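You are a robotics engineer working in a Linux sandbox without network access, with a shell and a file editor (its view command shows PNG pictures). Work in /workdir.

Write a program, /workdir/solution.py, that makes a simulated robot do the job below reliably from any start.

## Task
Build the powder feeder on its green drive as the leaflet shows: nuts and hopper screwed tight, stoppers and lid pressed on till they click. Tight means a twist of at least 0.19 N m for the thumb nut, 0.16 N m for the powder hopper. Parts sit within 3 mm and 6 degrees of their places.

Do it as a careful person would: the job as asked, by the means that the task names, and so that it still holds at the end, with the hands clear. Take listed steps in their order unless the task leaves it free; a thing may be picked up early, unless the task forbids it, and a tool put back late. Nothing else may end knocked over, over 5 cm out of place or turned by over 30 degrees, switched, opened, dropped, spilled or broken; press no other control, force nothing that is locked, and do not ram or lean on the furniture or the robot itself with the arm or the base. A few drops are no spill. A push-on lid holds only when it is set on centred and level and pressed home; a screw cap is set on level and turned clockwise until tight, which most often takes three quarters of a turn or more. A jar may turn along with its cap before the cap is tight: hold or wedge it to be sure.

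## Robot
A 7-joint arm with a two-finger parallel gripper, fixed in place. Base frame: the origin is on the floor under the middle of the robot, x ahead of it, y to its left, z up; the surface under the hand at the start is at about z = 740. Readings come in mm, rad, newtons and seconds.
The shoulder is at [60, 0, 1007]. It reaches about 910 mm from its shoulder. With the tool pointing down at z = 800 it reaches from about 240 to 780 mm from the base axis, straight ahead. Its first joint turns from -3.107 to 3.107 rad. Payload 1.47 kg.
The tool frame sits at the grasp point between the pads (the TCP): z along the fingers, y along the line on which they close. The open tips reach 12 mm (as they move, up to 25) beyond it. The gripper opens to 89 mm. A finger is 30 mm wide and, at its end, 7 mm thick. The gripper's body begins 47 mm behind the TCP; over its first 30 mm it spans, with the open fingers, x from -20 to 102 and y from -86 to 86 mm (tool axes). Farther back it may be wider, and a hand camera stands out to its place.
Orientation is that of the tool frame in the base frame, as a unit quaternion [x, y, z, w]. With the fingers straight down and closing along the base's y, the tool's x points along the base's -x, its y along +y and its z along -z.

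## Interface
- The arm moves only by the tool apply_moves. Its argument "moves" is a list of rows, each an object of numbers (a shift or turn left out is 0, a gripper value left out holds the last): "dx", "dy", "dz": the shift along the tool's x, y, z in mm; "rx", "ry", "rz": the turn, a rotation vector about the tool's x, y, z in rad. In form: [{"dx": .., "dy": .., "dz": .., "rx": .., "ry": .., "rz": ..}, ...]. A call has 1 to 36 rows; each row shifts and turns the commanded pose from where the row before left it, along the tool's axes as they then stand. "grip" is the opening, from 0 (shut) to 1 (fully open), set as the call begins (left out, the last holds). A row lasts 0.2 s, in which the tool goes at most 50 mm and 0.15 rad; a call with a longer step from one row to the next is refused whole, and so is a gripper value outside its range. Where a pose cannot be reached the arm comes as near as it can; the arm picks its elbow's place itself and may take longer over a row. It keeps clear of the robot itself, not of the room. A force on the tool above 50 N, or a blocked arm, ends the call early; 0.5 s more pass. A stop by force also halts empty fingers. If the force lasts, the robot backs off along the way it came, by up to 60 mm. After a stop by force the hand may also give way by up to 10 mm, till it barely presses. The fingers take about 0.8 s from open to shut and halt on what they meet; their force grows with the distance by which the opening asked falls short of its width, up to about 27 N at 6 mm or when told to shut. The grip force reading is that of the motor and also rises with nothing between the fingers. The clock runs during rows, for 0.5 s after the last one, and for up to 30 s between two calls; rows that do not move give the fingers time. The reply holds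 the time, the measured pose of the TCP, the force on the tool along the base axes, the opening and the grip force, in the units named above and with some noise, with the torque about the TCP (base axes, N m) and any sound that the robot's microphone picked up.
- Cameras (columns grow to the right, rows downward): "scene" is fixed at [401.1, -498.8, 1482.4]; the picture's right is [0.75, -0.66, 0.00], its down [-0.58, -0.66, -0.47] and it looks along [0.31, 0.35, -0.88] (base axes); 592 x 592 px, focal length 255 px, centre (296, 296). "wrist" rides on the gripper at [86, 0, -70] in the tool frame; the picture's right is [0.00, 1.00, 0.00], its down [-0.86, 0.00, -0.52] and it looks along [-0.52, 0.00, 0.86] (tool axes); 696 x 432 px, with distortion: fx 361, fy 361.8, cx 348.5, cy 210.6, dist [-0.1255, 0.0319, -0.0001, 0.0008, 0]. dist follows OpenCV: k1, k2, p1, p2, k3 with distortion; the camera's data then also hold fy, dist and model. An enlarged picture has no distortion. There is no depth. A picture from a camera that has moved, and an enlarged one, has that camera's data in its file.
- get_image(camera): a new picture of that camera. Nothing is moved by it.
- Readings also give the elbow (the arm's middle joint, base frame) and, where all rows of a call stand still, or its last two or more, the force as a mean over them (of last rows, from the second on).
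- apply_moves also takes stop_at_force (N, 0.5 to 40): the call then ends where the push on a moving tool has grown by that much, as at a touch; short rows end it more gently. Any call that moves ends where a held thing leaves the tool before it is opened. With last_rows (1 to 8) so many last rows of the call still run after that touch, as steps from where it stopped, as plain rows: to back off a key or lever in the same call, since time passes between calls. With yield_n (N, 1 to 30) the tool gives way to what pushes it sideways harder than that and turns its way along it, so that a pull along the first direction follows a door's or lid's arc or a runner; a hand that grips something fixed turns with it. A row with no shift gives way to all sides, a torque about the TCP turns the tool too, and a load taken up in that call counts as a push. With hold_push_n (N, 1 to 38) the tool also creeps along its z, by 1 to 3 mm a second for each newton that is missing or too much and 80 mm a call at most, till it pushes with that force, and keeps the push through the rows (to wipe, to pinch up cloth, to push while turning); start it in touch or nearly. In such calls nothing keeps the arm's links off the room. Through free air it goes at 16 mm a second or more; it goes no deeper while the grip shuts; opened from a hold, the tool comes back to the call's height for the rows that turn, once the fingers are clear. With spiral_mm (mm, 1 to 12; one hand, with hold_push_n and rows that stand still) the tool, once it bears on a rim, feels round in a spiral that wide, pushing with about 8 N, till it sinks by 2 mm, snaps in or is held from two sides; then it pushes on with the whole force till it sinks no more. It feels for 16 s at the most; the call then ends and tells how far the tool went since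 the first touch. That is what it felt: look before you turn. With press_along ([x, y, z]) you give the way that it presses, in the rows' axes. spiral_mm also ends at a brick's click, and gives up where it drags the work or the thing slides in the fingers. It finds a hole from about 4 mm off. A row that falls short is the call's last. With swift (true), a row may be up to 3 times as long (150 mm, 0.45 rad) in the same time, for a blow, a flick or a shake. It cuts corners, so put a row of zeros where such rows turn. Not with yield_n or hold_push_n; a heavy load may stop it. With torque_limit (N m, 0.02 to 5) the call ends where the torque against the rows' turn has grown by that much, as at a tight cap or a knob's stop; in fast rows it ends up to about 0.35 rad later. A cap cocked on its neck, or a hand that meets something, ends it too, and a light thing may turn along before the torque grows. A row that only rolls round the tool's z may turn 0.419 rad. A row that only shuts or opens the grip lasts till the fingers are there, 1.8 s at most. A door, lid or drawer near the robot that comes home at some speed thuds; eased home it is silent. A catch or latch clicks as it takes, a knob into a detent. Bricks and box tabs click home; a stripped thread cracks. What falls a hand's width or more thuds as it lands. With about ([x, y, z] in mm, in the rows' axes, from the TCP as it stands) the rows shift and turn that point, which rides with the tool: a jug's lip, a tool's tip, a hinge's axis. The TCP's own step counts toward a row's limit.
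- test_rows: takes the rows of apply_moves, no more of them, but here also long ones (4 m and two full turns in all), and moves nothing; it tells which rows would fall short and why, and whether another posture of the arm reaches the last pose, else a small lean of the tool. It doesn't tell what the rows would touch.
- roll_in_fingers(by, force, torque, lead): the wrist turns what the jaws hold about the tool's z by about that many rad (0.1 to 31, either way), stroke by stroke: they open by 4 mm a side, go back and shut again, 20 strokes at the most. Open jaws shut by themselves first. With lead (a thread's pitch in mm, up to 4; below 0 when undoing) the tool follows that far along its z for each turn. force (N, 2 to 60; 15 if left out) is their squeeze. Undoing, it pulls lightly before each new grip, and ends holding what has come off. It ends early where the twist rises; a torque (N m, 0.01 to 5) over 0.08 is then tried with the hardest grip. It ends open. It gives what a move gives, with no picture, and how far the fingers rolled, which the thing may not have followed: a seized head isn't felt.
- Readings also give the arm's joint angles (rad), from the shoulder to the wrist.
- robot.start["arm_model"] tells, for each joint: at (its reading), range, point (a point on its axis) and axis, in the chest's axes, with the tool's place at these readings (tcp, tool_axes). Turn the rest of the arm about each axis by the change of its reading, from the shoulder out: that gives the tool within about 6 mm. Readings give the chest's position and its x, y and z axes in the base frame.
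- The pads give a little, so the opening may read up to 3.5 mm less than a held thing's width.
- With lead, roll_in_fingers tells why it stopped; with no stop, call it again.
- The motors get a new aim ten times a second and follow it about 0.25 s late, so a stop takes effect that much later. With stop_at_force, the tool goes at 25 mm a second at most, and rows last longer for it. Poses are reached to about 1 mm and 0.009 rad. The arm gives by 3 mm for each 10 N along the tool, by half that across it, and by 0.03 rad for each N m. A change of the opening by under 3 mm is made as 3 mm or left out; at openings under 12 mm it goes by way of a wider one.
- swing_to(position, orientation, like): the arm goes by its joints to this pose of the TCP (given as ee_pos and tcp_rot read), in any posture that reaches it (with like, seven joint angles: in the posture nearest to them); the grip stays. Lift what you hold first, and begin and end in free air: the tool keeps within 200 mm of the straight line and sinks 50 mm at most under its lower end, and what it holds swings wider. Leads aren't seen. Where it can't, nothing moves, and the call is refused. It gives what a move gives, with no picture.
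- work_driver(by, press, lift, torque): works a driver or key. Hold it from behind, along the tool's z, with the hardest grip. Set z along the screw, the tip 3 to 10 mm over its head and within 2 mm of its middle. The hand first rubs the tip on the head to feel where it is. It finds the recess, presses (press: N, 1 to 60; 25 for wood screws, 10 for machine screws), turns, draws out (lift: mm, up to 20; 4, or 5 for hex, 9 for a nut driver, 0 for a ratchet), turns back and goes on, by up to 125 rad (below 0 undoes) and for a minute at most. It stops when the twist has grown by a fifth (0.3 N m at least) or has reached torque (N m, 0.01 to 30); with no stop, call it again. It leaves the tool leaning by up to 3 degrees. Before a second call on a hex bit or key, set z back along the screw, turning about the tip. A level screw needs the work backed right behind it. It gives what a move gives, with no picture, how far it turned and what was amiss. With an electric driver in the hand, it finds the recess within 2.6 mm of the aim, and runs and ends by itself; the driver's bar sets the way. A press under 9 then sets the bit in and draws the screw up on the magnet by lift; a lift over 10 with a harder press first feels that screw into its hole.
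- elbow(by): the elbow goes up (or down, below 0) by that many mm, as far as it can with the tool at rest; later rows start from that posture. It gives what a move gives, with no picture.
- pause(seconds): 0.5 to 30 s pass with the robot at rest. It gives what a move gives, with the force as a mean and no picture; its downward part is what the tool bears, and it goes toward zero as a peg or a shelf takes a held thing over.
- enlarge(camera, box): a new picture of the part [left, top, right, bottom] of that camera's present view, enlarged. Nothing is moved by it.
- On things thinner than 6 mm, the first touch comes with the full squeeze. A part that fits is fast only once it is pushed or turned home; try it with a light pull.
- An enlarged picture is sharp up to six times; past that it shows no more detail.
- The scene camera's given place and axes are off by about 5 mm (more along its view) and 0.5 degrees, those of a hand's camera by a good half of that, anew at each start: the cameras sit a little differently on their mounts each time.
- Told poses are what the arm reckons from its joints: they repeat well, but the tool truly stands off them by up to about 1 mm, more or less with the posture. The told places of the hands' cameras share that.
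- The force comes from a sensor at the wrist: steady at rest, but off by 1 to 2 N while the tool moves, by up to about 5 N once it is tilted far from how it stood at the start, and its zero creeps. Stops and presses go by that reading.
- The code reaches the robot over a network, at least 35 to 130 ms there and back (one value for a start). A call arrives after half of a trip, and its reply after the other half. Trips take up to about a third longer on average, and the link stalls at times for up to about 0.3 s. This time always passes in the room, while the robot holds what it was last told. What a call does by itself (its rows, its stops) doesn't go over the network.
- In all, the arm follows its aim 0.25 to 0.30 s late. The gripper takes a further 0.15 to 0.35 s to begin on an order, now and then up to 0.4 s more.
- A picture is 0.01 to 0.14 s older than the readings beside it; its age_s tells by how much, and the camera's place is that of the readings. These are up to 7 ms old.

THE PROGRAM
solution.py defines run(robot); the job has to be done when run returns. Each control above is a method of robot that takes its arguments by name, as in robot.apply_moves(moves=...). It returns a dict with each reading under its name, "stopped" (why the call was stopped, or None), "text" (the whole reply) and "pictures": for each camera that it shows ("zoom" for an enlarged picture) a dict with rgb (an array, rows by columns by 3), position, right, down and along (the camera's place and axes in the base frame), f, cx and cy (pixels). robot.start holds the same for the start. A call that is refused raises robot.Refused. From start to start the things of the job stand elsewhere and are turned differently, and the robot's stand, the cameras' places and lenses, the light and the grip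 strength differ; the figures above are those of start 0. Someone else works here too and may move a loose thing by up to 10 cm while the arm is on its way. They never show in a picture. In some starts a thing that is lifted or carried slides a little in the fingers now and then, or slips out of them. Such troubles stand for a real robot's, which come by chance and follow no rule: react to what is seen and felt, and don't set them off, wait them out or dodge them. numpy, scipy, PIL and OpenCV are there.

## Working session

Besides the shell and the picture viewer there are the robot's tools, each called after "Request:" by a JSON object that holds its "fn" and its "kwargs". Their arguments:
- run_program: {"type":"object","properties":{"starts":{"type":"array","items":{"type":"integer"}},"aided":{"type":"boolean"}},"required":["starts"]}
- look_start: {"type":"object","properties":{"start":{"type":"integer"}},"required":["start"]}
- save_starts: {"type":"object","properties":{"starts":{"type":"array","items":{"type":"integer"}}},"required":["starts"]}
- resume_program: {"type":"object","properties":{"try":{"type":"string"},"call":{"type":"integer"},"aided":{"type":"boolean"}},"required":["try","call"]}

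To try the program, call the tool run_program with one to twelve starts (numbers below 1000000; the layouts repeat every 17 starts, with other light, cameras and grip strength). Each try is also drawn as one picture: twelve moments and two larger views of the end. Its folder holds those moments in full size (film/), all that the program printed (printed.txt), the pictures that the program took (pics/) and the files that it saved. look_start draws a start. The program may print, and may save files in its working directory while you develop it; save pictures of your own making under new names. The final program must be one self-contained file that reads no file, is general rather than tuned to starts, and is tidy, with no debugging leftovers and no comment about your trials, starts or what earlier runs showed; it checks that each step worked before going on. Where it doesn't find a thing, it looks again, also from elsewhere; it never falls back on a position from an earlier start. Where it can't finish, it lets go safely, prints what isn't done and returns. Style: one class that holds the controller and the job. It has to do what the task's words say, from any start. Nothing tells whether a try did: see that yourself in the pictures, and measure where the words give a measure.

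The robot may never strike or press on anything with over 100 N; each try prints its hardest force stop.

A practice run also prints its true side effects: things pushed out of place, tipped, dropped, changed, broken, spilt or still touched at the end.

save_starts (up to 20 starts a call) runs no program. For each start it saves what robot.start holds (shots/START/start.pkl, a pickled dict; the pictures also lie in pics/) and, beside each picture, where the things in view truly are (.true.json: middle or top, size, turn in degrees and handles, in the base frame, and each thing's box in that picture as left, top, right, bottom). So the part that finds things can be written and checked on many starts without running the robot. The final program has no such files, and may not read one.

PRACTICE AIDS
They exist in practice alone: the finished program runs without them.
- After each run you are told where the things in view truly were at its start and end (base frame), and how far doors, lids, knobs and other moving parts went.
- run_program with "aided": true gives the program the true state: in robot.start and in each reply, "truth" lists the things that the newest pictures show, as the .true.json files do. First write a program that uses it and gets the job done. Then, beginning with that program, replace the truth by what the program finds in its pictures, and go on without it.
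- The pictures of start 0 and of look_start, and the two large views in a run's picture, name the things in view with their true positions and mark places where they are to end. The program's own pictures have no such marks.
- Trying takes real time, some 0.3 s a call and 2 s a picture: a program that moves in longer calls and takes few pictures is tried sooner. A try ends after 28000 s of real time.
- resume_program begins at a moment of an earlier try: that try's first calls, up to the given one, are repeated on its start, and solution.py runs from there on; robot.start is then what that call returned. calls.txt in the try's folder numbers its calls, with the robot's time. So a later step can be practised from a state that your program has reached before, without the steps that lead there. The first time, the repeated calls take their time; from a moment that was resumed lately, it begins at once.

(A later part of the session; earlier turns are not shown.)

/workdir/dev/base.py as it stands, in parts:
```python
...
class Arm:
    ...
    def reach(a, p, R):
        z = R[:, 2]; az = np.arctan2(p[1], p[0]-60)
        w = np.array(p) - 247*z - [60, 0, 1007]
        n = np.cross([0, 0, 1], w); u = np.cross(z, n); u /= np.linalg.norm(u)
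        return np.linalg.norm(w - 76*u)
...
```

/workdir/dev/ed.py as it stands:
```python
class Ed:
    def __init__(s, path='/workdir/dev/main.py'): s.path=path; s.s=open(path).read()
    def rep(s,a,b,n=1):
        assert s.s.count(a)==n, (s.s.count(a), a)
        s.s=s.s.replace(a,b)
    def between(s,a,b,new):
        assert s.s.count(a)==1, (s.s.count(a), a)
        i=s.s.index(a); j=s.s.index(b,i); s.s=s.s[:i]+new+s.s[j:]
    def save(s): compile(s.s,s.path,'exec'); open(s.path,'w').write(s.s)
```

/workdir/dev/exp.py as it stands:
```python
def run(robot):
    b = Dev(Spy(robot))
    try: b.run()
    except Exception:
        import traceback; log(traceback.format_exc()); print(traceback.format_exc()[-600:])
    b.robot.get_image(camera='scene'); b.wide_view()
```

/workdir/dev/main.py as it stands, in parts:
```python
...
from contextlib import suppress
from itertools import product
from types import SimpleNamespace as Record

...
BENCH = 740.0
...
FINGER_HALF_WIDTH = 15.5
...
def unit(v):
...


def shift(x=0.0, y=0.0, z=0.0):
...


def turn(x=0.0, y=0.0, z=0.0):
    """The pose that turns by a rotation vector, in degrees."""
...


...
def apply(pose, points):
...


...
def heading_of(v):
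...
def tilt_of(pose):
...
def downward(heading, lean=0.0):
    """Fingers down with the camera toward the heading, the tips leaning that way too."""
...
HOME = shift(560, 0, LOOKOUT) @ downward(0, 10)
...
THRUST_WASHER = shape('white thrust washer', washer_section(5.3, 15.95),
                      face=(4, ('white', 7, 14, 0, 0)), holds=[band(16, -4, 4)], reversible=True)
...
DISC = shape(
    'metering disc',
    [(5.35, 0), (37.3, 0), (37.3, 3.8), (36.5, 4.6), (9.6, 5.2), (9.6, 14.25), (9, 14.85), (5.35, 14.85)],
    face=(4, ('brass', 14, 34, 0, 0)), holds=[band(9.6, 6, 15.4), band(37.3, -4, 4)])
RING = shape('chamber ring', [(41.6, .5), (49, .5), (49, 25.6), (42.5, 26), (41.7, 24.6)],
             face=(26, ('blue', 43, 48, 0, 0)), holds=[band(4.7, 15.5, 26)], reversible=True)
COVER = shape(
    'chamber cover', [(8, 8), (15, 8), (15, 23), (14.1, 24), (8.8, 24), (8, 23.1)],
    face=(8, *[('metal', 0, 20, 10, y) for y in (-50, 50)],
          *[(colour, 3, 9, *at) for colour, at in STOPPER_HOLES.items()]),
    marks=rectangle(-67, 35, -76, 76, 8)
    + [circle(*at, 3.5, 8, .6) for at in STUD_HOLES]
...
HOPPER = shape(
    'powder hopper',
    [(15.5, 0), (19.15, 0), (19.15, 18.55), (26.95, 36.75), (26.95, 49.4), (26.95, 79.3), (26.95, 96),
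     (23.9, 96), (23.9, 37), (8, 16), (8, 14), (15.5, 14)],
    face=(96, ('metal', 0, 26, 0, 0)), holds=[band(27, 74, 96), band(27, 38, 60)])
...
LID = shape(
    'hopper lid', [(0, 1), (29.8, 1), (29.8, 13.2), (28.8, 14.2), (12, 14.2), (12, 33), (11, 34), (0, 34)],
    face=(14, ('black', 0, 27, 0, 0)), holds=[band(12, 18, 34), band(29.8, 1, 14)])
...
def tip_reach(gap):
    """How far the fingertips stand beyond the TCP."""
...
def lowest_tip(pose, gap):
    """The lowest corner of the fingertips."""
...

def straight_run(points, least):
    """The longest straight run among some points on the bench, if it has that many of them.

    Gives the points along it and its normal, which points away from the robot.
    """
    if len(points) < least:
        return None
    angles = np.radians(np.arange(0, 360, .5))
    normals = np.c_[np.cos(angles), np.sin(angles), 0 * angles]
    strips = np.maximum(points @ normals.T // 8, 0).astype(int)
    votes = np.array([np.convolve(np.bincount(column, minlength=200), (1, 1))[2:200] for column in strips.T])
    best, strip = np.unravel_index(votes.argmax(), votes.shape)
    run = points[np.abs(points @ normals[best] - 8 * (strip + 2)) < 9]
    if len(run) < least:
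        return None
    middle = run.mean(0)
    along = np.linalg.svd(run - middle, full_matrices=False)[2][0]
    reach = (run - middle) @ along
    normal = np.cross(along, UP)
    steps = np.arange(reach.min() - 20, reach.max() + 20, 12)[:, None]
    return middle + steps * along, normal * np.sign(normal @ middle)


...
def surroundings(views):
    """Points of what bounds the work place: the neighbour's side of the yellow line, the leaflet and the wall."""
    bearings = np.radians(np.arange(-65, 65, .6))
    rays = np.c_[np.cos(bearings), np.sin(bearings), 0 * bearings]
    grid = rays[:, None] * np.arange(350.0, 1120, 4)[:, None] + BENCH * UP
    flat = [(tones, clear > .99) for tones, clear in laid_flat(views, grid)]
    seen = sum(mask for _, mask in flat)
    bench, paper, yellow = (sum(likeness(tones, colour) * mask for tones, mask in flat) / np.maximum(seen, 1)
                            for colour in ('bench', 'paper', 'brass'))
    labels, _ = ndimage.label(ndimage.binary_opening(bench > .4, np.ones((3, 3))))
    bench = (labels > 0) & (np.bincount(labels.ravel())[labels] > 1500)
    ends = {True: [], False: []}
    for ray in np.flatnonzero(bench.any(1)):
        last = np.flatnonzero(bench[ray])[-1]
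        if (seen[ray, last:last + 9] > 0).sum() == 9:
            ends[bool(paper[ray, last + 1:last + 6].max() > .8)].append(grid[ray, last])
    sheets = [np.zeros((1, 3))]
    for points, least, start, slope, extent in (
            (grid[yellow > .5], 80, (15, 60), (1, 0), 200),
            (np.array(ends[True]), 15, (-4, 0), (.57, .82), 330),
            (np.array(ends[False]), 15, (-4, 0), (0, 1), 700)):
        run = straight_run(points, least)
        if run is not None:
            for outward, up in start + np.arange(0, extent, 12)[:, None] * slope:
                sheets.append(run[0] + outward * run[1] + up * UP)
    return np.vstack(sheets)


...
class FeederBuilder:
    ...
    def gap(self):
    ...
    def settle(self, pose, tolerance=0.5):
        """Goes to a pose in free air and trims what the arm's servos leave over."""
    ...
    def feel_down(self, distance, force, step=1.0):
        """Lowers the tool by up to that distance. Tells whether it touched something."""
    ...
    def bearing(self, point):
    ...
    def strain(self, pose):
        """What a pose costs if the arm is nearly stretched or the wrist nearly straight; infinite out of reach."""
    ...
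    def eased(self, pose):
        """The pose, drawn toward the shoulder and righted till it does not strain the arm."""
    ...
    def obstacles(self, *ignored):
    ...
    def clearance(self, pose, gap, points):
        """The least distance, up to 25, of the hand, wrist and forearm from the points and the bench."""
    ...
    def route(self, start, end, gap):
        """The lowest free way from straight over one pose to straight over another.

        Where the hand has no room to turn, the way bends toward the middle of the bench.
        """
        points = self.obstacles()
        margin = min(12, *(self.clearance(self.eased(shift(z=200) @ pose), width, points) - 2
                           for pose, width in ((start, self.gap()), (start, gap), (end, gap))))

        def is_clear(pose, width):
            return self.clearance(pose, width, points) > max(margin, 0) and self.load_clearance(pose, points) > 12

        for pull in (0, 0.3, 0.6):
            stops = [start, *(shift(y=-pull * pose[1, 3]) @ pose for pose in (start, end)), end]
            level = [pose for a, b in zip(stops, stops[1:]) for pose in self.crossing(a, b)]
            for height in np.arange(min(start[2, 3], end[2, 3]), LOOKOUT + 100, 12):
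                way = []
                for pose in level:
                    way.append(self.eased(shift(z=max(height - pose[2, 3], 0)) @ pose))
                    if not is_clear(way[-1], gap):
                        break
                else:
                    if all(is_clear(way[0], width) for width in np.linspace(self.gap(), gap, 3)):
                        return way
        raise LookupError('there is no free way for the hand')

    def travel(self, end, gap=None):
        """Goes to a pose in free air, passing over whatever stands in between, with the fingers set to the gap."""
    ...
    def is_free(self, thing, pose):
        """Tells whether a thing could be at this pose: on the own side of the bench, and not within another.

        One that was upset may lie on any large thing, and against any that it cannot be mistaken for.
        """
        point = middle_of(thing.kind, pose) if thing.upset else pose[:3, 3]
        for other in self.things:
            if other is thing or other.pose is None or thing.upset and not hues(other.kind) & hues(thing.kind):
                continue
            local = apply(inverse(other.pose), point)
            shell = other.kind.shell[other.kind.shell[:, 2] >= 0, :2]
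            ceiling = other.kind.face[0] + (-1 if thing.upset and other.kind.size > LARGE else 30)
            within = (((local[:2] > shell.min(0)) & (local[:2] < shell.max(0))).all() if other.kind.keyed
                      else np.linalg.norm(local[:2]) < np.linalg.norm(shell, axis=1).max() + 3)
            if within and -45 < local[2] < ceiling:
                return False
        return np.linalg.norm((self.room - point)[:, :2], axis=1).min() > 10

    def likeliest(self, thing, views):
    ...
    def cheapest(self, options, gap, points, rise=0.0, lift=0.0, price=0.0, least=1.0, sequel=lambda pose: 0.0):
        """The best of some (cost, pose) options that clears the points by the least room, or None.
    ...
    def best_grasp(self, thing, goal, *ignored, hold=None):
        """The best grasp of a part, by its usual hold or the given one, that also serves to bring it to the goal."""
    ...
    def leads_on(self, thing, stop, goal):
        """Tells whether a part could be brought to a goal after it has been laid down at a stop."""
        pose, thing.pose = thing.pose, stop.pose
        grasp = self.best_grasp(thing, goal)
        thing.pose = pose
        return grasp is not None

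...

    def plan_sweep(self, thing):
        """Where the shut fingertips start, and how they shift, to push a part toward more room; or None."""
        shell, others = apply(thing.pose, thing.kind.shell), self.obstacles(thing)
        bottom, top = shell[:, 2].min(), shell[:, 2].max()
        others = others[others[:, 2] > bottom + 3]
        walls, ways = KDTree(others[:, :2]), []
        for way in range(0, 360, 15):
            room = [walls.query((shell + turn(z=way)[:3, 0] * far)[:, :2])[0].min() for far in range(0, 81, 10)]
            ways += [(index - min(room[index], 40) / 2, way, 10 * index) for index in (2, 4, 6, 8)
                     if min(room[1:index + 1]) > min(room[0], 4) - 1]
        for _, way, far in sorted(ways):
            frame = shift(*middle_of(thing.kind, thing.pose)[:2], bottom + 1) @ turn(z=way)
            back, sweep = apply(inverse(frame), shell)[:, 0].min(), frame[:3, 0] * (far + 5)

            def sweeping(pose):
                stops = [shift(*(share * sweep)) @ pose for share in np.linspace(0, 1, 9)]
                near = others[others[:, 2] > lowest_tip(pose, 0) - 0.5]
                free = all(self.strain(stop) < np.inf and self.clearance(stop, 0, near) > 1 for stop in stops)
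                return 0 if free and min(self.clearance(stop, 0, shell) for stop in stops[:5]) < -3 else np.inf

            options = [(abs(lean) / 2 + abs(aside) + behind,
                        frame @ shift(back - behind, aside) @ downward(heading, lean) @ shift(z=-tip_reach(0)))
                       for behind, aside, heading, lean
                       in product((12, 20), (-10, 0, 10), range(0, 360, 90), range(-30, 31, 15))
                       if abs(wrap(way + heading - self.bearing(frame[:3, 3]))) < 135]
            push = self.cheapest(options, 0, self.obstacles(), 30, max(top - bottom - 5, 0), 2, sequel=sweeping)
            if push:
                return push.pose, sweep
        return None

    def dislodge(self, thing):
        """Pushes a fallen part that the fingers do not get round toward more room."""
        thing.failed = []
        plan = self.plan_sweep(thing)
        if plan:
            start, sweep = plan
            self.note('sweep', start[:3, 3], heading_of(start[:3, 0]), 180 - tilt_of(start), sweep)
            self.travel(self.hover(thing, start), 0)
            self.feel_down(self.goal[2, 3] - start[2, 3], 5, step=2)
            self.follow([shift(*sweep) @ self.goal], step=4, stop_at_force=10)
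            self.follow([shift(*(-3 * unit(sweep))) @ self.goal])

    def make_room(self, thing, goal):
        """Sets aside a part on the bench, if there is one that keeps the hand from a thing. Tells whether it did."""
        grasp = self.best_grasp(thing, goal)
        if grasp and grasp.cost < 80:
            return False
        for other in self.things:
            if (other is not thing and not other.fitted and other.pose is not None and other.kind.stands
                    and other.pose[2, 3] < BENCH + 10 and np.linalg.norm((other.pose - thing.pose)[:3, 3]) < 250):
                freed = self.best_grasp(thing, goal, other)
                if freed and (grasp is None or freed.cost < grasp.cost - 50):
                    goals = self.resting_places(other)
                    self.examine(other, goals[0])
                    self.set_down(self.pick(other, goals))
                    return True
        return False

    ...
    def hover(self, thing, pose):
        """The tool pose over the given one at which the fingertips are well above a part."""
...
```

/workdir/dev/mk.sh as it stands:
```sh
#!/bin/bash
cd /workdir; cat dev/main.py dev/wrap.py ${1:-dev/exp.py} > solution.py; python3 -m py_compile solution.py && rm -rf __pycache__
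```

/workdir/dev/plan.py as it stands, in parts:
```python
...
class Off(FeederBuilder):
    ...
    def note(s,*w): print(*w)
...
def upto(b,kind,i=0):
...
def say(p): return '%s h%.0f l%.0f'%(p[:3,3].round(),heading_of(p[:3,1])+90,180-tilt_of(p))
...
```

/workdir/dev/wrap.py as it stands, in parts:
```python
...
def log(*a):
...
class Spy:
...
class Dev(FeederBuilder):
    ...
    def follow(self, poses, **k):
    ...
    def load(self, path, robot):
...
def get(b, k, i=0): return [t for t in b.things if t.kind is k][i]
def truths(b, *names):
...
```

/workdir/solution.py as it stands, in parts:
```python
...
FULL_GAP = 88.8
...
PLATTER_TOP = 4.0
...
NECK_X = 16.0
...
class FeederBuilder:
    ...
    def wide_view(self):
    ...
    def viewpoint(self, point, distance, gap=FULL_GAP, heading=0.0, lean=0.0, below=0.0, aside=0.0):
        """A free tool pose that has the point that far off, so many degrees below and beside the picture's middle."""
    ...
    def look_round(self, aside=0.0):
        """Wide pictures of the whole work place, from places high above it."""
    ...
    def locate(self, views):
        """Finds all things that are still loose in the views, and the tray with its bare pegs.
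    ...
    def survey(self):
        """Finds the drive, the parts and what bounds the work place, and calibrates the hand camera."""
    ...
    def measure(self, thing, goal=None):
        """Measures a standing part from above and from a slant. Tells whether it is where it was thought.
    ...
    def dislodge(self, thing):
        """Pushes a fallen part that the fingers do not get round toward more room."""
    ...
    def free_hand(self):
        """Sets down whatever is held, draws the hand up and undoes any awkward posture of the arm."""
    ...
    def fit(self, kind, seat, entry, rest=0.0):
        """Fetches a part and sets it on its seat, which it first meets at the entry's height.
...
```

```bash
cd /workdir; cat > dev/t1.py <<'E'
from ed import Ed
e = Ed()
e.rep("from itertools import product\n", "from itertools import product, takewhile\n")
# walls
e.rep('''def straight_run(points, least):
    """The longest straight run among some points on the bench, if it has that many of them.

    Gives the points along it and its normal, which points away from the robot.
''', '''def straight_run(points, least, beyond):
    """The longest straight run among some points on the bench, if it has that many of them.

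    Gives the points along it, up to that far beyond its ends, and its normal, which points away from the robot.
''')
e.rep("np.arange(reach.min() - 20, reach.max() + 20, 12)", "np.arange(reach.min() - beyond, reach.max() + beyond, 12)")
e.rep('''    for points, least, start, slope, extent in (
            (grid[yellow > .5], 80, (15, 60), (1, 0), 200),
            (np.array(ends[True]), 15, (-4, 0), (.57, .82), 330),
            (np.array(ends[False]), 15, (-4, 0), (0, 1), 700)):
        run = straight_run(points, least)
''', '''    for points, least, beyond, start, slope, extent in (
            (grid[yellow > .5], 80, 20, (15, 60), (1, 0), 200),
            (np.array(ends[True]), 15, 20, (-4, 0), (.57, .82), 330),
            (np.array(ends[False]), 15, 250, (-4, 0), (0, 1), 700)):
        run = straight_run(points, least, beyond)
''')
e.rep('''        return np.linalg.norm((self.room - point)[:, :2], axis=1).min() > 10
''', '''        return KDTree(np.linspace(self.shoulder, point, 200)[:, :2]).query(self.room[:, :2])[0].min() > 10
''')
# low carry
e.rep('''        Where the hand has no room to turn, the way bends toward the middle of the bench.
        """''', '''        Where the hand has no room to turn, the way bends toward the middle of the bench.
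        A held part is raised only where something stands in its way.
        """''')
e.rep('''        for pull in (0, 0.3, 0.6):
            stops =''', '''        def kept_low(way):
            lows = (self.eased(shift(z=min(start[2, 3] - pose[2, 3], 0)) @ pose) for pose in way)
            lows = list(takewhile(lambda pose: is_clear(pose, gap), lows))[:-1]
            return lows + way[len(lows):]

        for pull in (0, 0.3, 0.6):
            stops =''')
e.rep('''for width in np.linspace(self.gap(), gap, 3)):
                        return way
''', '''for width in np.linspace(self.gap(), gap, 3)):
                        return kept_low(way) if self.held else way
''')
# pulling
e.rep('''            def sweeping(pose):
                stops = [shift(*(share * sweep)) @ pose for share in np.linspace(0, 1, 9)]
                near = others[others[:, 2] > lowest_tip(pose, 0) - 0.5]
                free = all(self.strain(stop) < np.inf and self.clearance(stop, 0, near) > 1 for stop in stops)
                return 0 if free and min(self.clearance(stop, 0, shell) for stop in stops[:5]) < -3 else np.inf
''', '''            def sweeping(pose):
                stops = [shift(*(share * sweep)) @ pose for share in np.linspace(0, 1, 9)]
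                meets = min(self.clearance(stop, 0, shell) for stop in stops[:5]) < -3
                return 0 if meets and self.can_skim(stops, others) else np.inf
''')
e.rep('''    def plan_sweep(self, thing):
''', '''    def can_skim(self, stops, points):
        """Tells whether the shut fingertips get through some poses on one level without meeting the points."""
        points = points[points[:, 2] > lowest_tip(stops[0], 0) - 0.5]
        return all(self.strain(stop) < np.inf and self.clearance(stop, 0, points) > 1 for stop in stops)

    def drawn_in(self, pose):
        """Poses in which the shut fingertips come in from a far one, on its level."""
        inward = unit((self.shoulder - pose[:3, 3]) * (1, 1, 0))
        stops = [self.eased(shift(*(far * inward)) @ pose) for far in range(10, 51, 10)]
        return [shift(z=lowest_tip(pose, 0) - lowest_tip(stop, 0)) @ stop for stop in stops]

    def plan_pull(self, thing, *ignored):
        """How the shut fingertips get onto the near edge of a flat part that stands too far off, or None."""
        kind, face = thing.kind, apply(thing.pose, (0, 0, thing.kind.face[0]))
        frame, others = shift(*face) @ turn(z=self.bearing(face)), self.obstacles(thing, *ignored)
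        corner = shift(FINGER_HALF_WIDTH, 0, -tip_reach(0))
        if kind.face[0] > kind.radius or tilt_of(thing.pose) > 5 or not self.strain(frame @ downward(0, 45) @ corner):
            return None
        options = [(200 / inset + abs(heading) + lean / 3,
                    frame @ shift(inset - kind.radius) @ downward(heading, lean) @ corner)
                   for inset, heading, lean in product((2.5, 4, 6, 9), range(-20, 21, 10), range(30, 54))]
        return self.cheapest(options, 0, self.obstacles(*ignored), 30, 4.5,
                             sequel=lambda pose: 0 if self.can_skim(self.drawn_in(pose), others) else np.inf)

    def plan_sweep(self, thing):
''')
e.rep('''        """Pushes a fallen part that the fingers do not get round toward more room."""
        thing.failed = []
        plan = self.plan_sweep(thing)
        if plan:
            start, sweep = plan
''', '''        """Draws a part that the fingers do not get round nearer, or pushes it toward more room."""
        thing.failed = []
        if pull := self.plan_pull(thing):
            self.note('pull', pull.pose[:3, 3], heading_of(pull.pose[:3, 0]), 180 - tilt_of(pull.pose), pull.lift, pull.cost)
            self.travel(self.hover(thing, pull.pose), 0)
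            self.settle(shift(z=5) @ pull.pose)
            if self.feel_down(13, 3):
                self.follow(self.drawn_in(self.goal), step=4, swivel=1.5, hold_push_n=5,
                            press_along=(-self.goal[2, :3]).tolist())
        elif plan := self.plan_sweep(thing):
            start, sweep = plan
''')
e.rep('''        grasp = self.best_grasp(thing, goal)
        if grasp and grasp.cost < 80:''', '''        grasp = self.best_grasp(thing, goal) or self.plan_pull(thing)
        if grasp and grasp.cost < 80:''')
e.rep("freed = self.best_grasp(thing, goal, other)\n", "freed = self.best_grasp(thing, goal, other) or self.plan_pull(thing, other)\n")
e.save()
E
cd dev; ./py t1.py; cat > t1.py <<'E'
from plan import *
import time
for kind, ang in ((DISC, -24), (LID, 17), (RING, -24), (THRUST_WASHER, -24)):
    for R in range(850, 931, 8):
        b = Off('/workdir/runs/045_start300/state_finding.pkl'); b.goal = HOME
        t, goal = upto(b, kind)
        for o in b.things:
            if o is not t and not o.fitted and o.kind in (HOPPER, COVER, RING, DISC): o.pose = None
        t.pose = shift(60 + R * np.cos(np.radians(ang)), R * np.sin(np.radians(ang)), BENCH); t.upset = True
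        t0 = time.time(); g = b.plan_pull(t)
        tip = lambda p: round(float(np.hypot(*(apply(p, (-15.5, 0, tip_reach(0))) - b.shoulder)[:2])))
        print(kind.name, R, g and (say(g.pose), round(g.cost), float(g.lift), [(tip(p), round(180 - tilt_of(p))) for p in [g.pose] + b.drawn_in(g.pose)]), round(time.time() - t0, 1))
E
./py t1.py
```

```text
metering disc 850 ('[ 810. -334.  777.] h-24 l35', 47, 4.5, [(822, 35), (811, 33), (801, 33), (790, 31), (780, 31), (769, 29)]) 0.2
metering disc 858 ('[ 817. -337.  777.] h-24 l36', 46, 4.5, [(830, 36), (819, 34), (809, 34), (798, 32), (788, 32), (777, 30)]) 0.3
metering disc 866 ('[ 823. -340.  777.] h-24 l38', 45, 4.5, [(838, 38), (827, 36), (816, 34), (806, 34), (795, 32), (784, 30)]) 0.2
metering disc 874 ('[ 830. -343.  777.] h-24 l39', 44, 4.5, [(846, 39), (835, 37), (824, 35), (814, 35), (803, 33), (792, 31)]) 0.2
metering disc 882 ('[ 834. -345.  777.] h-24 l40', 49, 4.5, [(851, 40), (840, 38), (829, 36), (818, 34), (808, 34), (797, 32)]) 0.3
metering disc 890 ('[ 839. -346.  775.] h-34 l43', 74, 3.0, [(857, 43), (846, 41), (835, 39), (824, 37), (813, 35), (803, 35)]) 0.2
metering disc 898 ('[ 844. -348.  773.] h-34 l44', 205, 1.5, [(863, 44), (852, 42), (841, 40), (830, 38), (819, 36), (809, 36)]) 0.8
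metering disc 906 None 0.5
metering disc 914 None 0.1
metering disc 922 None 0.1
metering disc 930 None 0.1
hopper lid 850 ('[838. 241. 785.] h-3 l53', 184, 4.5, [(824, 53), (813, 51), (802, 50), (792, 50), (782, 50), (772, 50)]) 1.6
hopper lid 858 ('[846. 244. 785.] h-3 l53', 154, 4.5, [(832, 53), (821, 51), (811, 51), (800, 50), (790, 50), (780, 50)]) 1.5
hopper lid 866 ('[854. 246. 785.] h-3 l53', 154, 4.5, [(840, 53), (830, 53), (819, 51), (809, 51), (798, 50), (788, 50)]) 1.2
hopper lid 874 ('[860. 248. 785.] h-3 l52', 165, 4.5, [(847, 52), (837, 52), (827, 52), (816, 50), (806, 50), (795, 49)]) 1.2
hopper lid 882 ('[869. 251. 785.] h-3 l53', 254, 4.5, [(856, 53), (846, 53), (836, 53), (826, 53), (815, 51), (805, 51)]) 0.9
hopper lid 890 ('[878. 249. 786.] h27 l48', 260, 4.5, [(863, 48), (850, 42), (798, 48), (797, 48), (796, 48), (798, 48)]) 0.5
hopper lid 898 ('[885. 251. 786.] h27 l50', 344, 4.5, [(871, 50), (798, 50), (800, 50), (799, 50), (798, 50), (800, 50)]) 0.4
hopper lid 906 None 0.1
hopper lid 914 None 0.1
hopper lid 922 None 0.1
hopper lid 930 None 0.1
chamber ring 850 ('[ 801. -330.  796.] h-24 l30', 32, 1.5, [(810, 30), (800, 30), (790, 30), (780, 30), (770, 30), (760, 30)]) 0.0
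chamber ring 858 ('[ 809. -333.  796.] h-24 l30', 32, 1.5, [(818, 30), (808, 30), (798, 30), (788, 30), (778, 30), (768, 30)]) 0.0
chamber ring 866 ('[ 816. -337.  796.] h-24 l30', 32, 1.5, [(826, 30), (816, 30), (806, 30), (796, 30), (786, 30), (776, 30)]) 0.0
chamber ring 874 ('[ 822. -339.  796.] h-24 l33', 33, 1.5, [(834, 33), (824, 33), (814, 33), (804, 33), (794, 33), (783, 31)]) 0.1
chamber ring 882 ('[ 828. -342.  796.] h-24 l35', 34, 1.5, [(842, 35), (832, 35), (822, 35), (812, 35), (801, 33), (791, 33)]) 0.1
chamber ring 890 ('[ 834. -345.  796.] h-24 l38', 35, 1.5, [(850, 38), (840, 38), (829, 36), (819, 36), (808, 34), (797, 32)]) 0.1
chamber ring 898 ('[ 840. -347.  796.] h-24 l41', 36, 1.5, [(858, 41), (847, 39), (836, 37), (826, 37), (815, 35), (804, 33)]) 0.1
chamber ring 906 ('[ 842. -347.  795.] h-34 l44', 75, 1.5, [(861, 44), (850, 42), (839, 40), (828, 38), (818, 38), (807, 36)]) 0.1
chamber ring 914 ('[ 849. -350.  795.] h-34 l46', 175, 1.5, [(869, 46), (857, 42), (847, 42), (836, 40), (825, 38), (815, 38)]) 0.5
chamber ring 922 ('[ 854. -352.  795.] h-34 l50', 317, 1.5, [(877, 50), (801, 50), (800, 50), (802, 50), (801, 50), (800, 50)]) 0.6
chamber ring 930 None 0.1
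white thrust washer 850 ('[ 828. -342.  774.] h-24 l37', 35, 1.5, [(843, 37), (833, 37), (822, 35), (811, 33), (801, 33), (790, 31)]) 0.1
white thrust washer 858 ('[ 834. -345.  774.] h-24 l40', 36, 1.5, [(851, 40), (840, 38), (829, 36), (818, 34), (808, 34), (797, 32)]) 0.1
white thrust washer 866 ('[ 837. -345.  774.] h-34 l42', 74, 1.5, [(854, 42), (843, 40), (832, 38), (821, 36), (811, 36), (800, 34)]) 0.1
white thrust washer 874 ('[ 845. -349.  774.] h-24 l43', 148, 1.5, [(864, 43), (849, 39), (841, 37), (831, 37), (820, 35), (809, 33)]) 0.3
white thrust washer 882 ('[ 848. -350.  773.] h-34 l46', 285, 1.5, [(869, 46), (854, 42), (846, 40), (836, 40), (825, 38), (819, 46)]) 0.5
white thrust washer 890 None 0.1
white thrust washer 898 None 0.1
white thrust washer 906 None 0.1
white thrust washer 914 None 0.1
white thrust washer 922 None 0.1
white thrust washer 930 None 0.1
```

```bash
cd /workdir; cat > dev/t1.py <<'E'
from ed import Ed
e = Ed()
e.between('''    def drawn_in(self, pose):''', '''    def plan_sweep(self, thing):''', '''    def plan_pull(self, thing, *ignored):
        """The way on which the shut fingertips draw a flat part in by its edge, if it stands too far off."""
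        kind, points = thing.kind, self.obstacles(*ignored)
        face = apply(thing.pose, (0, 0, kind.face[0] + 3))
        frame = shift(*face) @ turn(z=self.bearing(face))

        def touching(x, roll):
            corner = shift(7 if roll else FINGER_HALF_WIDTH, 0, -tip_reach(0)) @ turn(z=roll)
            return min((frame @ shift(x) @ downward(0, lean) @ corner for lean in range(30, 54)), key=self.strain)

        if kind.face[0] < kind.radius and tilt_of(thing.pose) < 5 and self.strain(touching(0, 0)):
            for inset, roll in product((8, 5, 3), (0, -90, 90)):
                way = [touching(inset - kind.radius - far, roll) for far in range(0, 51, 10)]
                if self.can_skim(way, points):
                    return Record(way=way, cost=0)
        return None

''')
e.between('''            self.note('pull',''', '''        elif plan := self.plan_sweep''', '''            self.note('pull', pull.way[0][:3, 3], heading_of(pull.way[0][:3, 0]), [180 - tilt_of(p) for p in pull.way])
            self.travel(self.hover(thing, pull.way[0]), 0)
            self.settle(shift(z=3) @ pull.way[0])
            if self.feel_down(10, 3):
                sunk = shift(z=(self.goal - pull.way[0])[2, 3])
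                self.follow([sunk @ pose for pose in pull.way[1:]], step=4, swivel=1.5, hold_push_n=5,
                            press_along=(-self.goal[2, :3]).tolist())
''')
e.save()
E
cd dev; ./py t1.py; cat > t1.py <<'E'
from plan import *
import time
for kind, ang in ((DISC, -24), (LID, 17), (RING, -24), (THRUST_WASHER, -24)):
    for R in range(852, 931, 8):
        b = Off('/workdir/runs/045_start300/state_finding.pkl'); b.goal = HOME
        t, goal = upto(b, kind)
        for o in b.things:
            if o is not t and not o.fitted and o.kind in (HOPPER, COVER, RING, DISC): o.pose = None
        t.pose = shift(60 + R * np.cos(np.radians(ang)), R * np.sin(np.radians(ang)), BENCH); t.upset = True
        t0 = time.time(); g = b.plan_pull(t)
        tip = lambda p: round(float(np.hypot(*(apply(p, (0, 0, tip_reach(0))) - b.shoulder)[:2])))
        print(kind.name, R, g and (say(g.way[0]), [(tip(p), round(180 - tilt_of(p))) for p in g.way]), round(time.time() - t0, 1))
E
./py t1.py
```

```text
metering disc 852 None 0.0
metering disc 860 ('[ 819. -338.  775.] h-24 l32', [(844, 32), (834, 30), (824, 30), (814, 30), (804, 30), (794, 30)]) 0.0
metering disc 868 ('[ 825. -341.  775.] h-24 l35', [(851, 35), (842, 32), (832, 30), (822, 30), (812, 30), (802, 30)]) 0.0
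metering disc 876 ('[ 831. -343.  775.] h-24 l38', [(859, 38), (850, 34), (840, 31), (830, 30), (820, 30), (810, 30)]) 0.0
metering disc 884 ('[ 837. -346.  775.] h-24 l41', [(866, 41), (857, 37), (848, 34), (838, 30), (828, 30), (818, 30)]) 0.0
metering disc 892 ('[ 843. -348.  775.] h-24 l45', [(874, 45), (865, 40), (855, 36), (846, 33), (836, 30), (826, 30)]) 0.0
metering disc 900 ('[ 850. -352.  775.] h-24 l46', [(881, 46), (872, 44), (863, 39), (853, 36), (844, 32), (834, 30)]) 0.0
metering disc 908 ('[ 851. -352.  768.] h66 l48', [(883, 48), (874, 45), (864, 40), (854, 36), (845, 33), (835, 30)]) 0.0
metering disc 916 ('[ 853. -353.  768.] h66 l50', [(886, 50), (876, 47), (867, 42), (857, 37), (848, 34), (838, 30)]) 0.2
metering disc 924 None 0.2
hopper lid 852 None 0.0
hopper lid 860 ('[851. 242. 781.] h107 l31', [(839, 31), (829, 30), (819, 30), (809, 30), (799, 30), (789, 30)]) 0.2
hopper lid 868 ('[859. 244. 781.] h107 l34', [(849, 34), (839, 31), (829, 30), (819, 30), (809, 30), (799, 30)]) 0.1
hopper lid 876 ('[866. 246. 780.] h107 l37', [(857, 37), (847, 33), (837, 30), (827, 30), (817, 30), (807, 30)]) 0.1
hopper lid 884 ('[875. 249. 780.] h107 l41', [(867, 41), (858, 37), (848, 33), (838, 30), (828, 30), (818, 30)]) 0.1
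hopper lid 892 ('[881. 251. 779.] h107 l45', [(875, 45), (866, 40), (856, 36), (846, 33), (836, 30), (826, 30)]) 0.1
hopper lid 900 ('[888. 253. 779.] h107 l46', [(883, 46), (873, 44), (864, 39), (854, 36), (844, 32), (834, 30)]) 0.1
hopper lid 908 ('[892. 254. 778.] h107 l49', [(888, 49), (878, 47), (868, 42), (859, 37), (849, 34), (839, 31)]) 0.1
hopper lid 916 None 0.2
hopper lid 924 None 0.2
chamber ring 852 None 0.0
chamber ring 860 None 0.0
chamber ring 868 ('[ 816. -337.  797.] h-24 l31', [(840, 31), (830, 30), (820, 30), (810, 30), (800, 30), (790, 30)]) 0.0
chamber ring 876 ('[ 823. -340.  797.] h-24 l33', [(848, 33), (838, 30), (828, 30), (818, 30), (808, 30), (798, 30)]) 0.0
chamber ring 884 ('[ 829. -342.  797.] h-24 l36', [(856, 36), (846, 32), (836, 30), (826, 30), (816, 30), (806, 30)]) 0.0
chamber ring 892 ('[ 835. -345.  797.] h-24 l38', [(863, 38), (854, 35), (844, 32), (834, 30), (824, 30), (814, 30)]) 0.0
chamber ring 900 ('[ 841. -348.  797.] h-24 l42', [(871, 42), (861, 38), (852, 34), (842, 31), (832, 30), (822, 30)]) 0.0
chamber ring 908 ('[ 847. -350.  797.] h-24 l45', [(878, 45), (869, 41), (859, 37), (850, 34), (840, 31), (830, 30)]) 0.0
chamber ring 916 ('[ 852. -353.  796.] h-24 l49', [(885, 49), (876, 44), (867, 40), (858, 36), (848, 33), (838, 30)]) 0.0
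chamber ring 924 ('[ 859. -356.  796.] h-24 l51', [(893, 51), (883, 48), (874, 43), (865, 39), (856, 36), (846, 32)]) 0.0
white thrust washer 852 None 0.0
white thrust washer 860 ('[ 835. -345.  775.] h-24 l40', [(864, 40), (855, 36), (845, 33), (835, 30), (825, 30), (815, 30)]) 0.0
white thrust washer 868 ('[ 841. -348.  775.] h-24 l43', [(871, 43), (862, 39), (853, 35), (843, 32), (833, 30), (823, 30)]) 0.0
white thrust washer 876 ('[ 848. -351.  775.] h-24 l44', [(879, 44), (870, 42), (860, 38), (851, 35), (841, 31), (831, 30)]) 0.0
white thrust washer 884 ('[ 853. -353.  774.] h-24 l49', [(886, 49), (877, 46), (868, 42), (858, 37), (849, 34), (839, 31)]) 0.0
white thrust washer 892 ('[ 853. -353.  768.] h66 l49', [(886, 49), (876, 47), (866, 41), (857, 37), (847, 33), (837, 30)]) 0.1
white thrust washer 900 None 0.2
white thrust washer 908 None 0.2
white thrust washer 916 None 0.2
white thrust washer 924 None 0.2
```

```bash
cd /workdir; cat > dev/t1.py <<'E'
from ed import Ed
e = Ed()
e.rep("if kind.face[0] < kind.radius and tilt_of(thing.pose) < 5 and self.strain(touching(0, 0)):",
      "if thing.upset and kind.face[0] < kind.radius and tilt_of(thing.pose) < 5 and self.strain(touching(0, 0)):")
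e.rep('''                self.dislodge(thing)
            raise LookupError(f'the fingers could not get round''', '''                self.dislodge(thing)
            thing.upset = True
            raise LookupError(f'the fingers could not get round''')
e.save()
E
cd dev; ./py t1.py; cat > exp_pull.py <<'E'
def run(robot):
    b = Dev(Spy(robot))
    try:
        b.survey(); b.save('finding')
        disc, lid = get(b, DISC), get(b, LID); D = b.drive.pose
        if np.linalg.norm(disc.pose[:2, 3] - (828, -374)) < 10:
            b.fit(THRUST_WASHER, D @ shift(z=PLATTER_TOP), entry=20)
            b.fit(DISC, D @ shift(z=PLATTER_TOP + THRUST_WASHER.height), entry=16)
            b.fit(RING, D, entry=14)
            b.fit(COVER, D @ shift(NECK_X, 0, RING.height), entry=28)
        else:
            ALWAYS.append(1)
            for thing, rolls in ((disc, (0,)), (disc, (-90, 90)), (lid, (-90, 90))):
                ROLLS[:] = rolls
                if not b.measure(thing): b.locate(b.look_round()); b.measure(thing)
                thing.upset = True; truths(b, thing.kind.name.split()[-1])
                if b.plan_pull(thing): b.dislodge(thing)
                else: log('NO PULL', thing.kind.name)
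                b.free_hand(); b.travel(b.viewpoint(thing.pose[:3, 3], 250), FULL_GAP); truths(b, thing.kind.name.split()[-1])
                thing.upset = False; b.locate(b.look_round())
    except Exception:
        import traceback; log(traceback.format_exc()); print(traceback.format_exc()[-600:])
    b.robot.get_image(camera='scene'); b.wide_view()
ALWAYS, ROLLS = [], [0, -90, 90]
E
./mk.sh dev/exp_pull.py; cd ..; sed -i 's/and self.strain(touching(0, 0)):/and (ALWAYS or self.strain(touching(0, 0))):/; s/product((8, 5, 3), (0, -90, 90))/product((8, 5, 3), ROLLS)/' solution.py; grep -n "ALWAYS\|ROLLS" solution.py; python3 - <<'E'
import json,glob,numpy as np
for s in range(17):
    P={}
    for f in glob.glob(f'/workdir/shots/{s}/**/*.true.json', recursive=True):
        T=json.load(open(f)); T=T['things'] if isinstance(T,dict) else T
        for t in T: P[t['name']]=t['centre'][:2]
    print(s, *[(n[-4:], P[n], round(float(np.hypot(P[n][0]-60,P[n][1])))) for n in ('metering disc','hopper lid')])
E
```

```text
1415:        if thing.upset and kind.face[0] < kind.radius and tilt_of(thing.pose) < 5 and (ALWAYS or self.strain(touching(0, 0))):
1416:            for inset, roll in product((8, 5, 3), ROLLS):
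1957:            ALWAYS.append(1)
1959:                ROLLS[:] = rolls
1969:ALWAYS, ROLLS = [], [0, -90, 90]
0 ('disc', [776.0, -376.0], 809) (' lid', [891.0, 184.0], 851)
1 ('disc', [794.0, -360.0], 818) (' lid', [890.0, 183.0], 850)
2 ('disc', [801.0, -395.0], 840) (' lid', [765.0, 245.0], 746)
3 ('disc', [744.0, -383.0], 784) (' lid', [835.0, 229.0], 808)
4 ('disc', [791.0, -412.0], 839) (' lid', [803.0, 230.0], 778)
5 ('disc', [751.0, -379.0], 788) (' lid', [764.0, 249.0], 747)
6 ('disc', [814.0, -388.0], 848) (' lid', [792.0, 220.0], 764)
7 ('disc', [780.0, -373.0], 811) (' lid', [783.0, 260.0], 768)
8 ('disc', [774.0, -405.0], 821) (' lid', [831.0, 248.0], 810)
9 ('disc', [749.0, -381.0], 787) (' lid', [793.0, 251.0], 775)
10 ('disc', [772.0, -412.0], 823) (' lid', [862.0, 233.0], 835)
11 ('disc', [836.0, -381.0], 864) (' lid', [774.0, 221.0], 747)
12 ('disc', [656.0, -292.0], 664) (' lid', [831.0, 226.0], 803)
13 ('disc', [730.0, -390.0], 775) (' lid', [654.0, 298.0], 665)
14 ('disc', [828.0, -374.0], 854) (' lid', [853.0, 217.0], 822)
15 ('disc', [739.0, -430.0], 804) (' lid', [778.0, 245.0], 759)
16 ('disc', [779.0, -375.0], 811) (' lid', [796.0, 198.0], 762)
```

Request:
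{"fn": "run_program", "kwargs": {"starts": [405,402,409,410], "aided": true}}

```text
start 405: the program ran to its end; ended at 339 s after 152 calls; force stops 0; side effects: none; picture: runs/047_start405/film.png
truly, at the start (base frame, mm): white thrust washer middle [712.0, 85.0, 771.0], turned 90.0 degrees; metering disc middle [828.0, -374.0, 748.0], turned 126.0 degrees; chamber ring middle [748.0, -200.0, 753.0], turned 86.0 degrees; chamber cover middle [498.0, -268.0, 752.0], turned -51.0 degrees; brass washer middle [660.0, 80.0, 771.0], turned 90.0 degrees; brass washer middle [660.0, 130.0, 771.0], turned 90.0 degrees; spreader shoe middle [608.0, 80.0, 760.0], turned 90.0 degrees; suction shoe middle [608.0, 130.0, 760.0], turned 90.0 degrees; stirrer middle [785.0, 120.0, 795.0], turned 90.0 degrees; thumb nut middle [697.0, 166.0, 770.0], turned 93.0 degrees; thumb nut middle [646.0, 174.0, 770.0], turned 72.0 degrees; gas stopper middle [608.0, 180.0, 768.0], turned 90.0 degrees; outlet stopper middle [608.0, 230.0, 768.0], turned 90.0 degrees; powder hopper middle [645.0, -324.0, 788.0], turned -67.0 degrees; hopper lid middle [853.0, 217.0, 757.0], turned 78.0 degrees
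truly, at the end (base frame, mm): metering disc middle [650.0, -80.0, 796.0], turned 109.0 degrees; chamber ring middle [651.0, -80.0, 793.0], turned 67.0 degrees; chamber cover middle [650.0, -80.0, 818.0], turned -90.0 degrees; brass washer middle [660.0, 80.0, 771.0], turned 90.0 degrees; brass washer middle [660.0, 130.0, 771.0], turned 90.0 degrees; spreader shoe middle [608.0, 80.0, 760.0], turned 90.0 degrees; suction shoe middle [608.0, 130.0, 760.0], turned 90.0 degrees; stirrer middle [785.0, 120.0, 795.0], turned 90.0 degrees; thumb nut middle [697.0, 166.0, 770.0], turned 93.0 degrees; thumb nut middle [646.0, 174.0, 770.0], turned 72.0 degrees; gas stopper middle [608.0, 180.0, 768.0], turned 90.0 degrees; powder hopper middle [645.0, -324.0, 788.0], turned -67.0 degrees; hopper lid middle [853.0, 217.0, 757.0], turned 78.0 degrees; feeder leaflet middle [955.0, -49.0, 873.0], turned -89.0 degrees; knurled nut middle [664.0, -511.0, 766.0], turned 90.0 degrees; brass bush middle [616.0, -511.0, 764.0], turned 90.0 degrees
Looking again: the metering disc is not where it was seen.

start 402: the program ran to its end; ended at 285 s after 116 calls; force stops 0; side effects: none; picture: runs/047_start402/film.png
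truly, at the start (base frame, mm): white thrust washer middle [712.0, 85.0, 771.0], turned 90.0 degrees; metering disc middle [836.0, -381.0, 748.0], turned 75.0 degrees; chamber ring middle [700.0, -270.0, 753.0], turned 65.0 degrees; chamber cover middle [515.0, -224.0, 752.0], turned -95.0 degrees; brass washer middle [660.0, 80.0, 771.0], turned 90.0 degrees; brass washer middle [660.0, 130.0, 771.0], turned 90.0 degrees; spreader shoe middle [608.0, 80.0, 760.0], turned 90.0 degrees; suction shoe middle [608.0, 130.0, 760.0], turned 90.0 degrees; stirrer middle [785.0, 120.0, 795.0], turned 90.0 degrees; thumb nut middle [691.0, 183.0, 770.0], turned 66.0 degrees; thumb nut middle [675.0, 232.0, 770.0], turned 89.0 degrees; gas stopper middle [608.0, 180.0, 768.0], turned 90.0 degrees; outlet stopper middle [608.0, 230.0, 768.0], turned 90.0 degrees; powder hopper middle [636.0, -399.0, 788.0], turned -69.0 degrees; hopper lid middle [774.0, 221.0, 757.0], turned 112.0 degrees
truly, at the end (base frame, mm): white thrust washer middle [712.0, 85.0, 771.0], turned 90.0 degrees; metering disc middle [795.0, -362.0, 748.0], turned 74.0 degrees; chamber ring middle [700.0, -270.0, 753.0], turned 65.0 degrees; chamber cover middle [515.0, -224.0, 752.0], turned -95.0 degrees; brass washer middle [660.0, 80.0, 771.0], turned 90.0 degrees; brass washer middle [660.0, 130.0, 771.0], turned 90.0 degrees; spreader shoe middle [608.0, 80.0, 760.0], turned 90.0 degrees; suction shoe middle [608.0, 130.0, 760.0], turned 90.0 degrees; thumb nut middle [691.0, 183.0, 770.0], turned 66.0 degrees; thumb nut middle [675.0, 232.0, 770.0], turned 89.0 degrees; gas stopper middle [608.0, 180.0, 768.0], turned 90.0 degrees; powder hopper middle [636.0, -399.0, 788.0], turned -69.0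 degrees; hopper lid middle [774.0, 221.0, 757.0], turned 112.0 degrees

start 409: the program ran to its end; ended at 285 s after 116 calls; force stops 0; side effects: none; picture: runs/047_start409/film.png
truly, at the start (base frame, mm): white thrust washer middle [712.0, 85.0, 771.0], turned 90.0 degrees; metering disc middle [794.0, -360.0, 748.0], turned 89.0 degrees; chamber ring middle [770.0, -255.0, 753.0], turned 90.0 degrees; chamber cover middle [642.0, -271.0, 752.0], turned -83.0 degrees; brass washer middle [660.0, 80.0, 771.0], turned 90.0 degrees; brass washer middle [660.0, 130.0, 771.0], turned 90.0 degrees; spreader shoe middle [608.0, 80.0, 760.0], turned 90.0 degrees; suction shoe middle [608.0, 130.0, 760.0], turned 90.0 degrees; stirrer middle [785.0, 120.0, 795.0], turned 90.0 degrees; thumb nut middle [680.0, 181.0, 770.0], turned 91.0 degrees; thumb nut middle [660.0, 230.0, 770.0], turned 90.0 degrees; gas stopper middle [608.0, 180.0, 768.0], turned 90.0 degrees; outlet stopper middle [608.0, 230.0, 768.0], turned 90.0 degrees; powder hopper middle [525.0, -309.0, 788.0], turned -65.0 degrees; hopper lid middle [890.0, 183.0, 757.0], turned 60.0 degrees
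truly, at the end (base frame, mm): white thrust washer middle [712.0, 85.0, 771.0], turned 90.0 degrees; metering disc middle [753.0, -341.0, 748.0], turned 88.0 degrees; chamber ring middle [770.0, -255.0, 753.0], turned 90.0 degrees; chamber cover middle [642.0, -271.0, 752.0], turned -83.0 degrees; brass washer middle [660.0, 80.0, 771.0], turned 90.0 degrees; brass washer middle [660.0, 130.0, 771.0], turned 90.0 degrees; spreader shoe middle [608.0, 80.0, 760.0], turned 90.0 degrees; suction shoe middle [608.0, 130.0, 760.0], turned 90.0 degrees; stirrer middle [785.0, 120.0, 795.0], turned 90.0 degrees; gas stopper middle [608.0, 180.0, 768.0], turned 90.0 degrees; powder hopper middle [525.0, -309.0, 788.0], turned -65.0 degrees; hopper lid middle [890.0, 183.0, 757.0], turned 60.0 degrees

start 410: the program ran to its end; ended at 311 s after 125 calls; force stops 0; side effects: none; picture: runs/047_start410/film.png
truly, at the start (base frame, mm): white thrust washer middle [712.0, 85.0, 771.0], turned 90.0 degrees; metering disc middle [801.0, -395.0, 748.0], turned 75.0 degrees; chamber ring middle [761.0, -212.0, 753.0], turned 76.0 degrees; chamber cover middle [598.0, -285.0, 752.0], turned -108.0 degrees; brass washer middle [660.0, 80.0, 771.0], turned 90.0 degrees; brass washer middle [660.0, 130.0, 771.0], turned 90.0 degrees; spreader shoe middle [608.0, 80.0, 760.0], turned 90.0 degrees; suction shoe middle [608.0, 130.0, 760.0], turned 90.0 degrees; stirrer middle [785.0, 120.0, 795.0], turned 90.0 degrees; thumb nut middle [698.0, 183.0, 770.0], turned 86.0 degrees; thumb nut middle [680.0, 240.0, 770.0], turned 85.0 degrees; gas stopper middle [608.0, 180.0, 768.0], turned 90.0 degrees; outlet stopper middle [608.0, 230.0, 768.0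], turned 90.0 degrees; powder hopper middle [554.0, -444.0, 788.0], turned -129.0 degrees; hopper lid middle [765.0, 245.0, 757.0], turned 96.0 degrees
truly, at the end (base frame, mm): white thrust washer middle [712.0, 85.0, 771.0], turned 90.0 degrees; metering disc middle [722.0, -354.0, 748.0], turned 75.0 degrees; chamber ring middle [761.0, -212.0, 753.0], turned 76.0 degrees; chamber cover middle [598.0, -285.0, 752.0], turned -108.0 degrees; brass washer middle [660.0, 80.0, 771.0], turned 90.0 degrees; brass washer middle [660.0, 130.0, 771.0], turned 90.0 degrees; spreader shoe middle [608.0, 80.0, 760.0], turned 90.0 degrees; suction shoe middle [608.0, 130.0, 760.0], turned 90.0 degrees; stirrer middle [785.0, 120.0, 795.0], turned 90.0 degrees; thumb nut middle [698.0, 183.0, 770.0], turned 86.0 degrees; thumb nut middle [680.0, 240.0, 770.0], turned 85.0 degrees; gas stopper middle [608.0, 180.0, 768.0], turned 90.0 degrees; powder hopper middle [554.0, -444.0, 788.0], turned -129.0 degrees; hopper lid middle [765.0, 245.0, 757.0], turned 96.0 degrees
```

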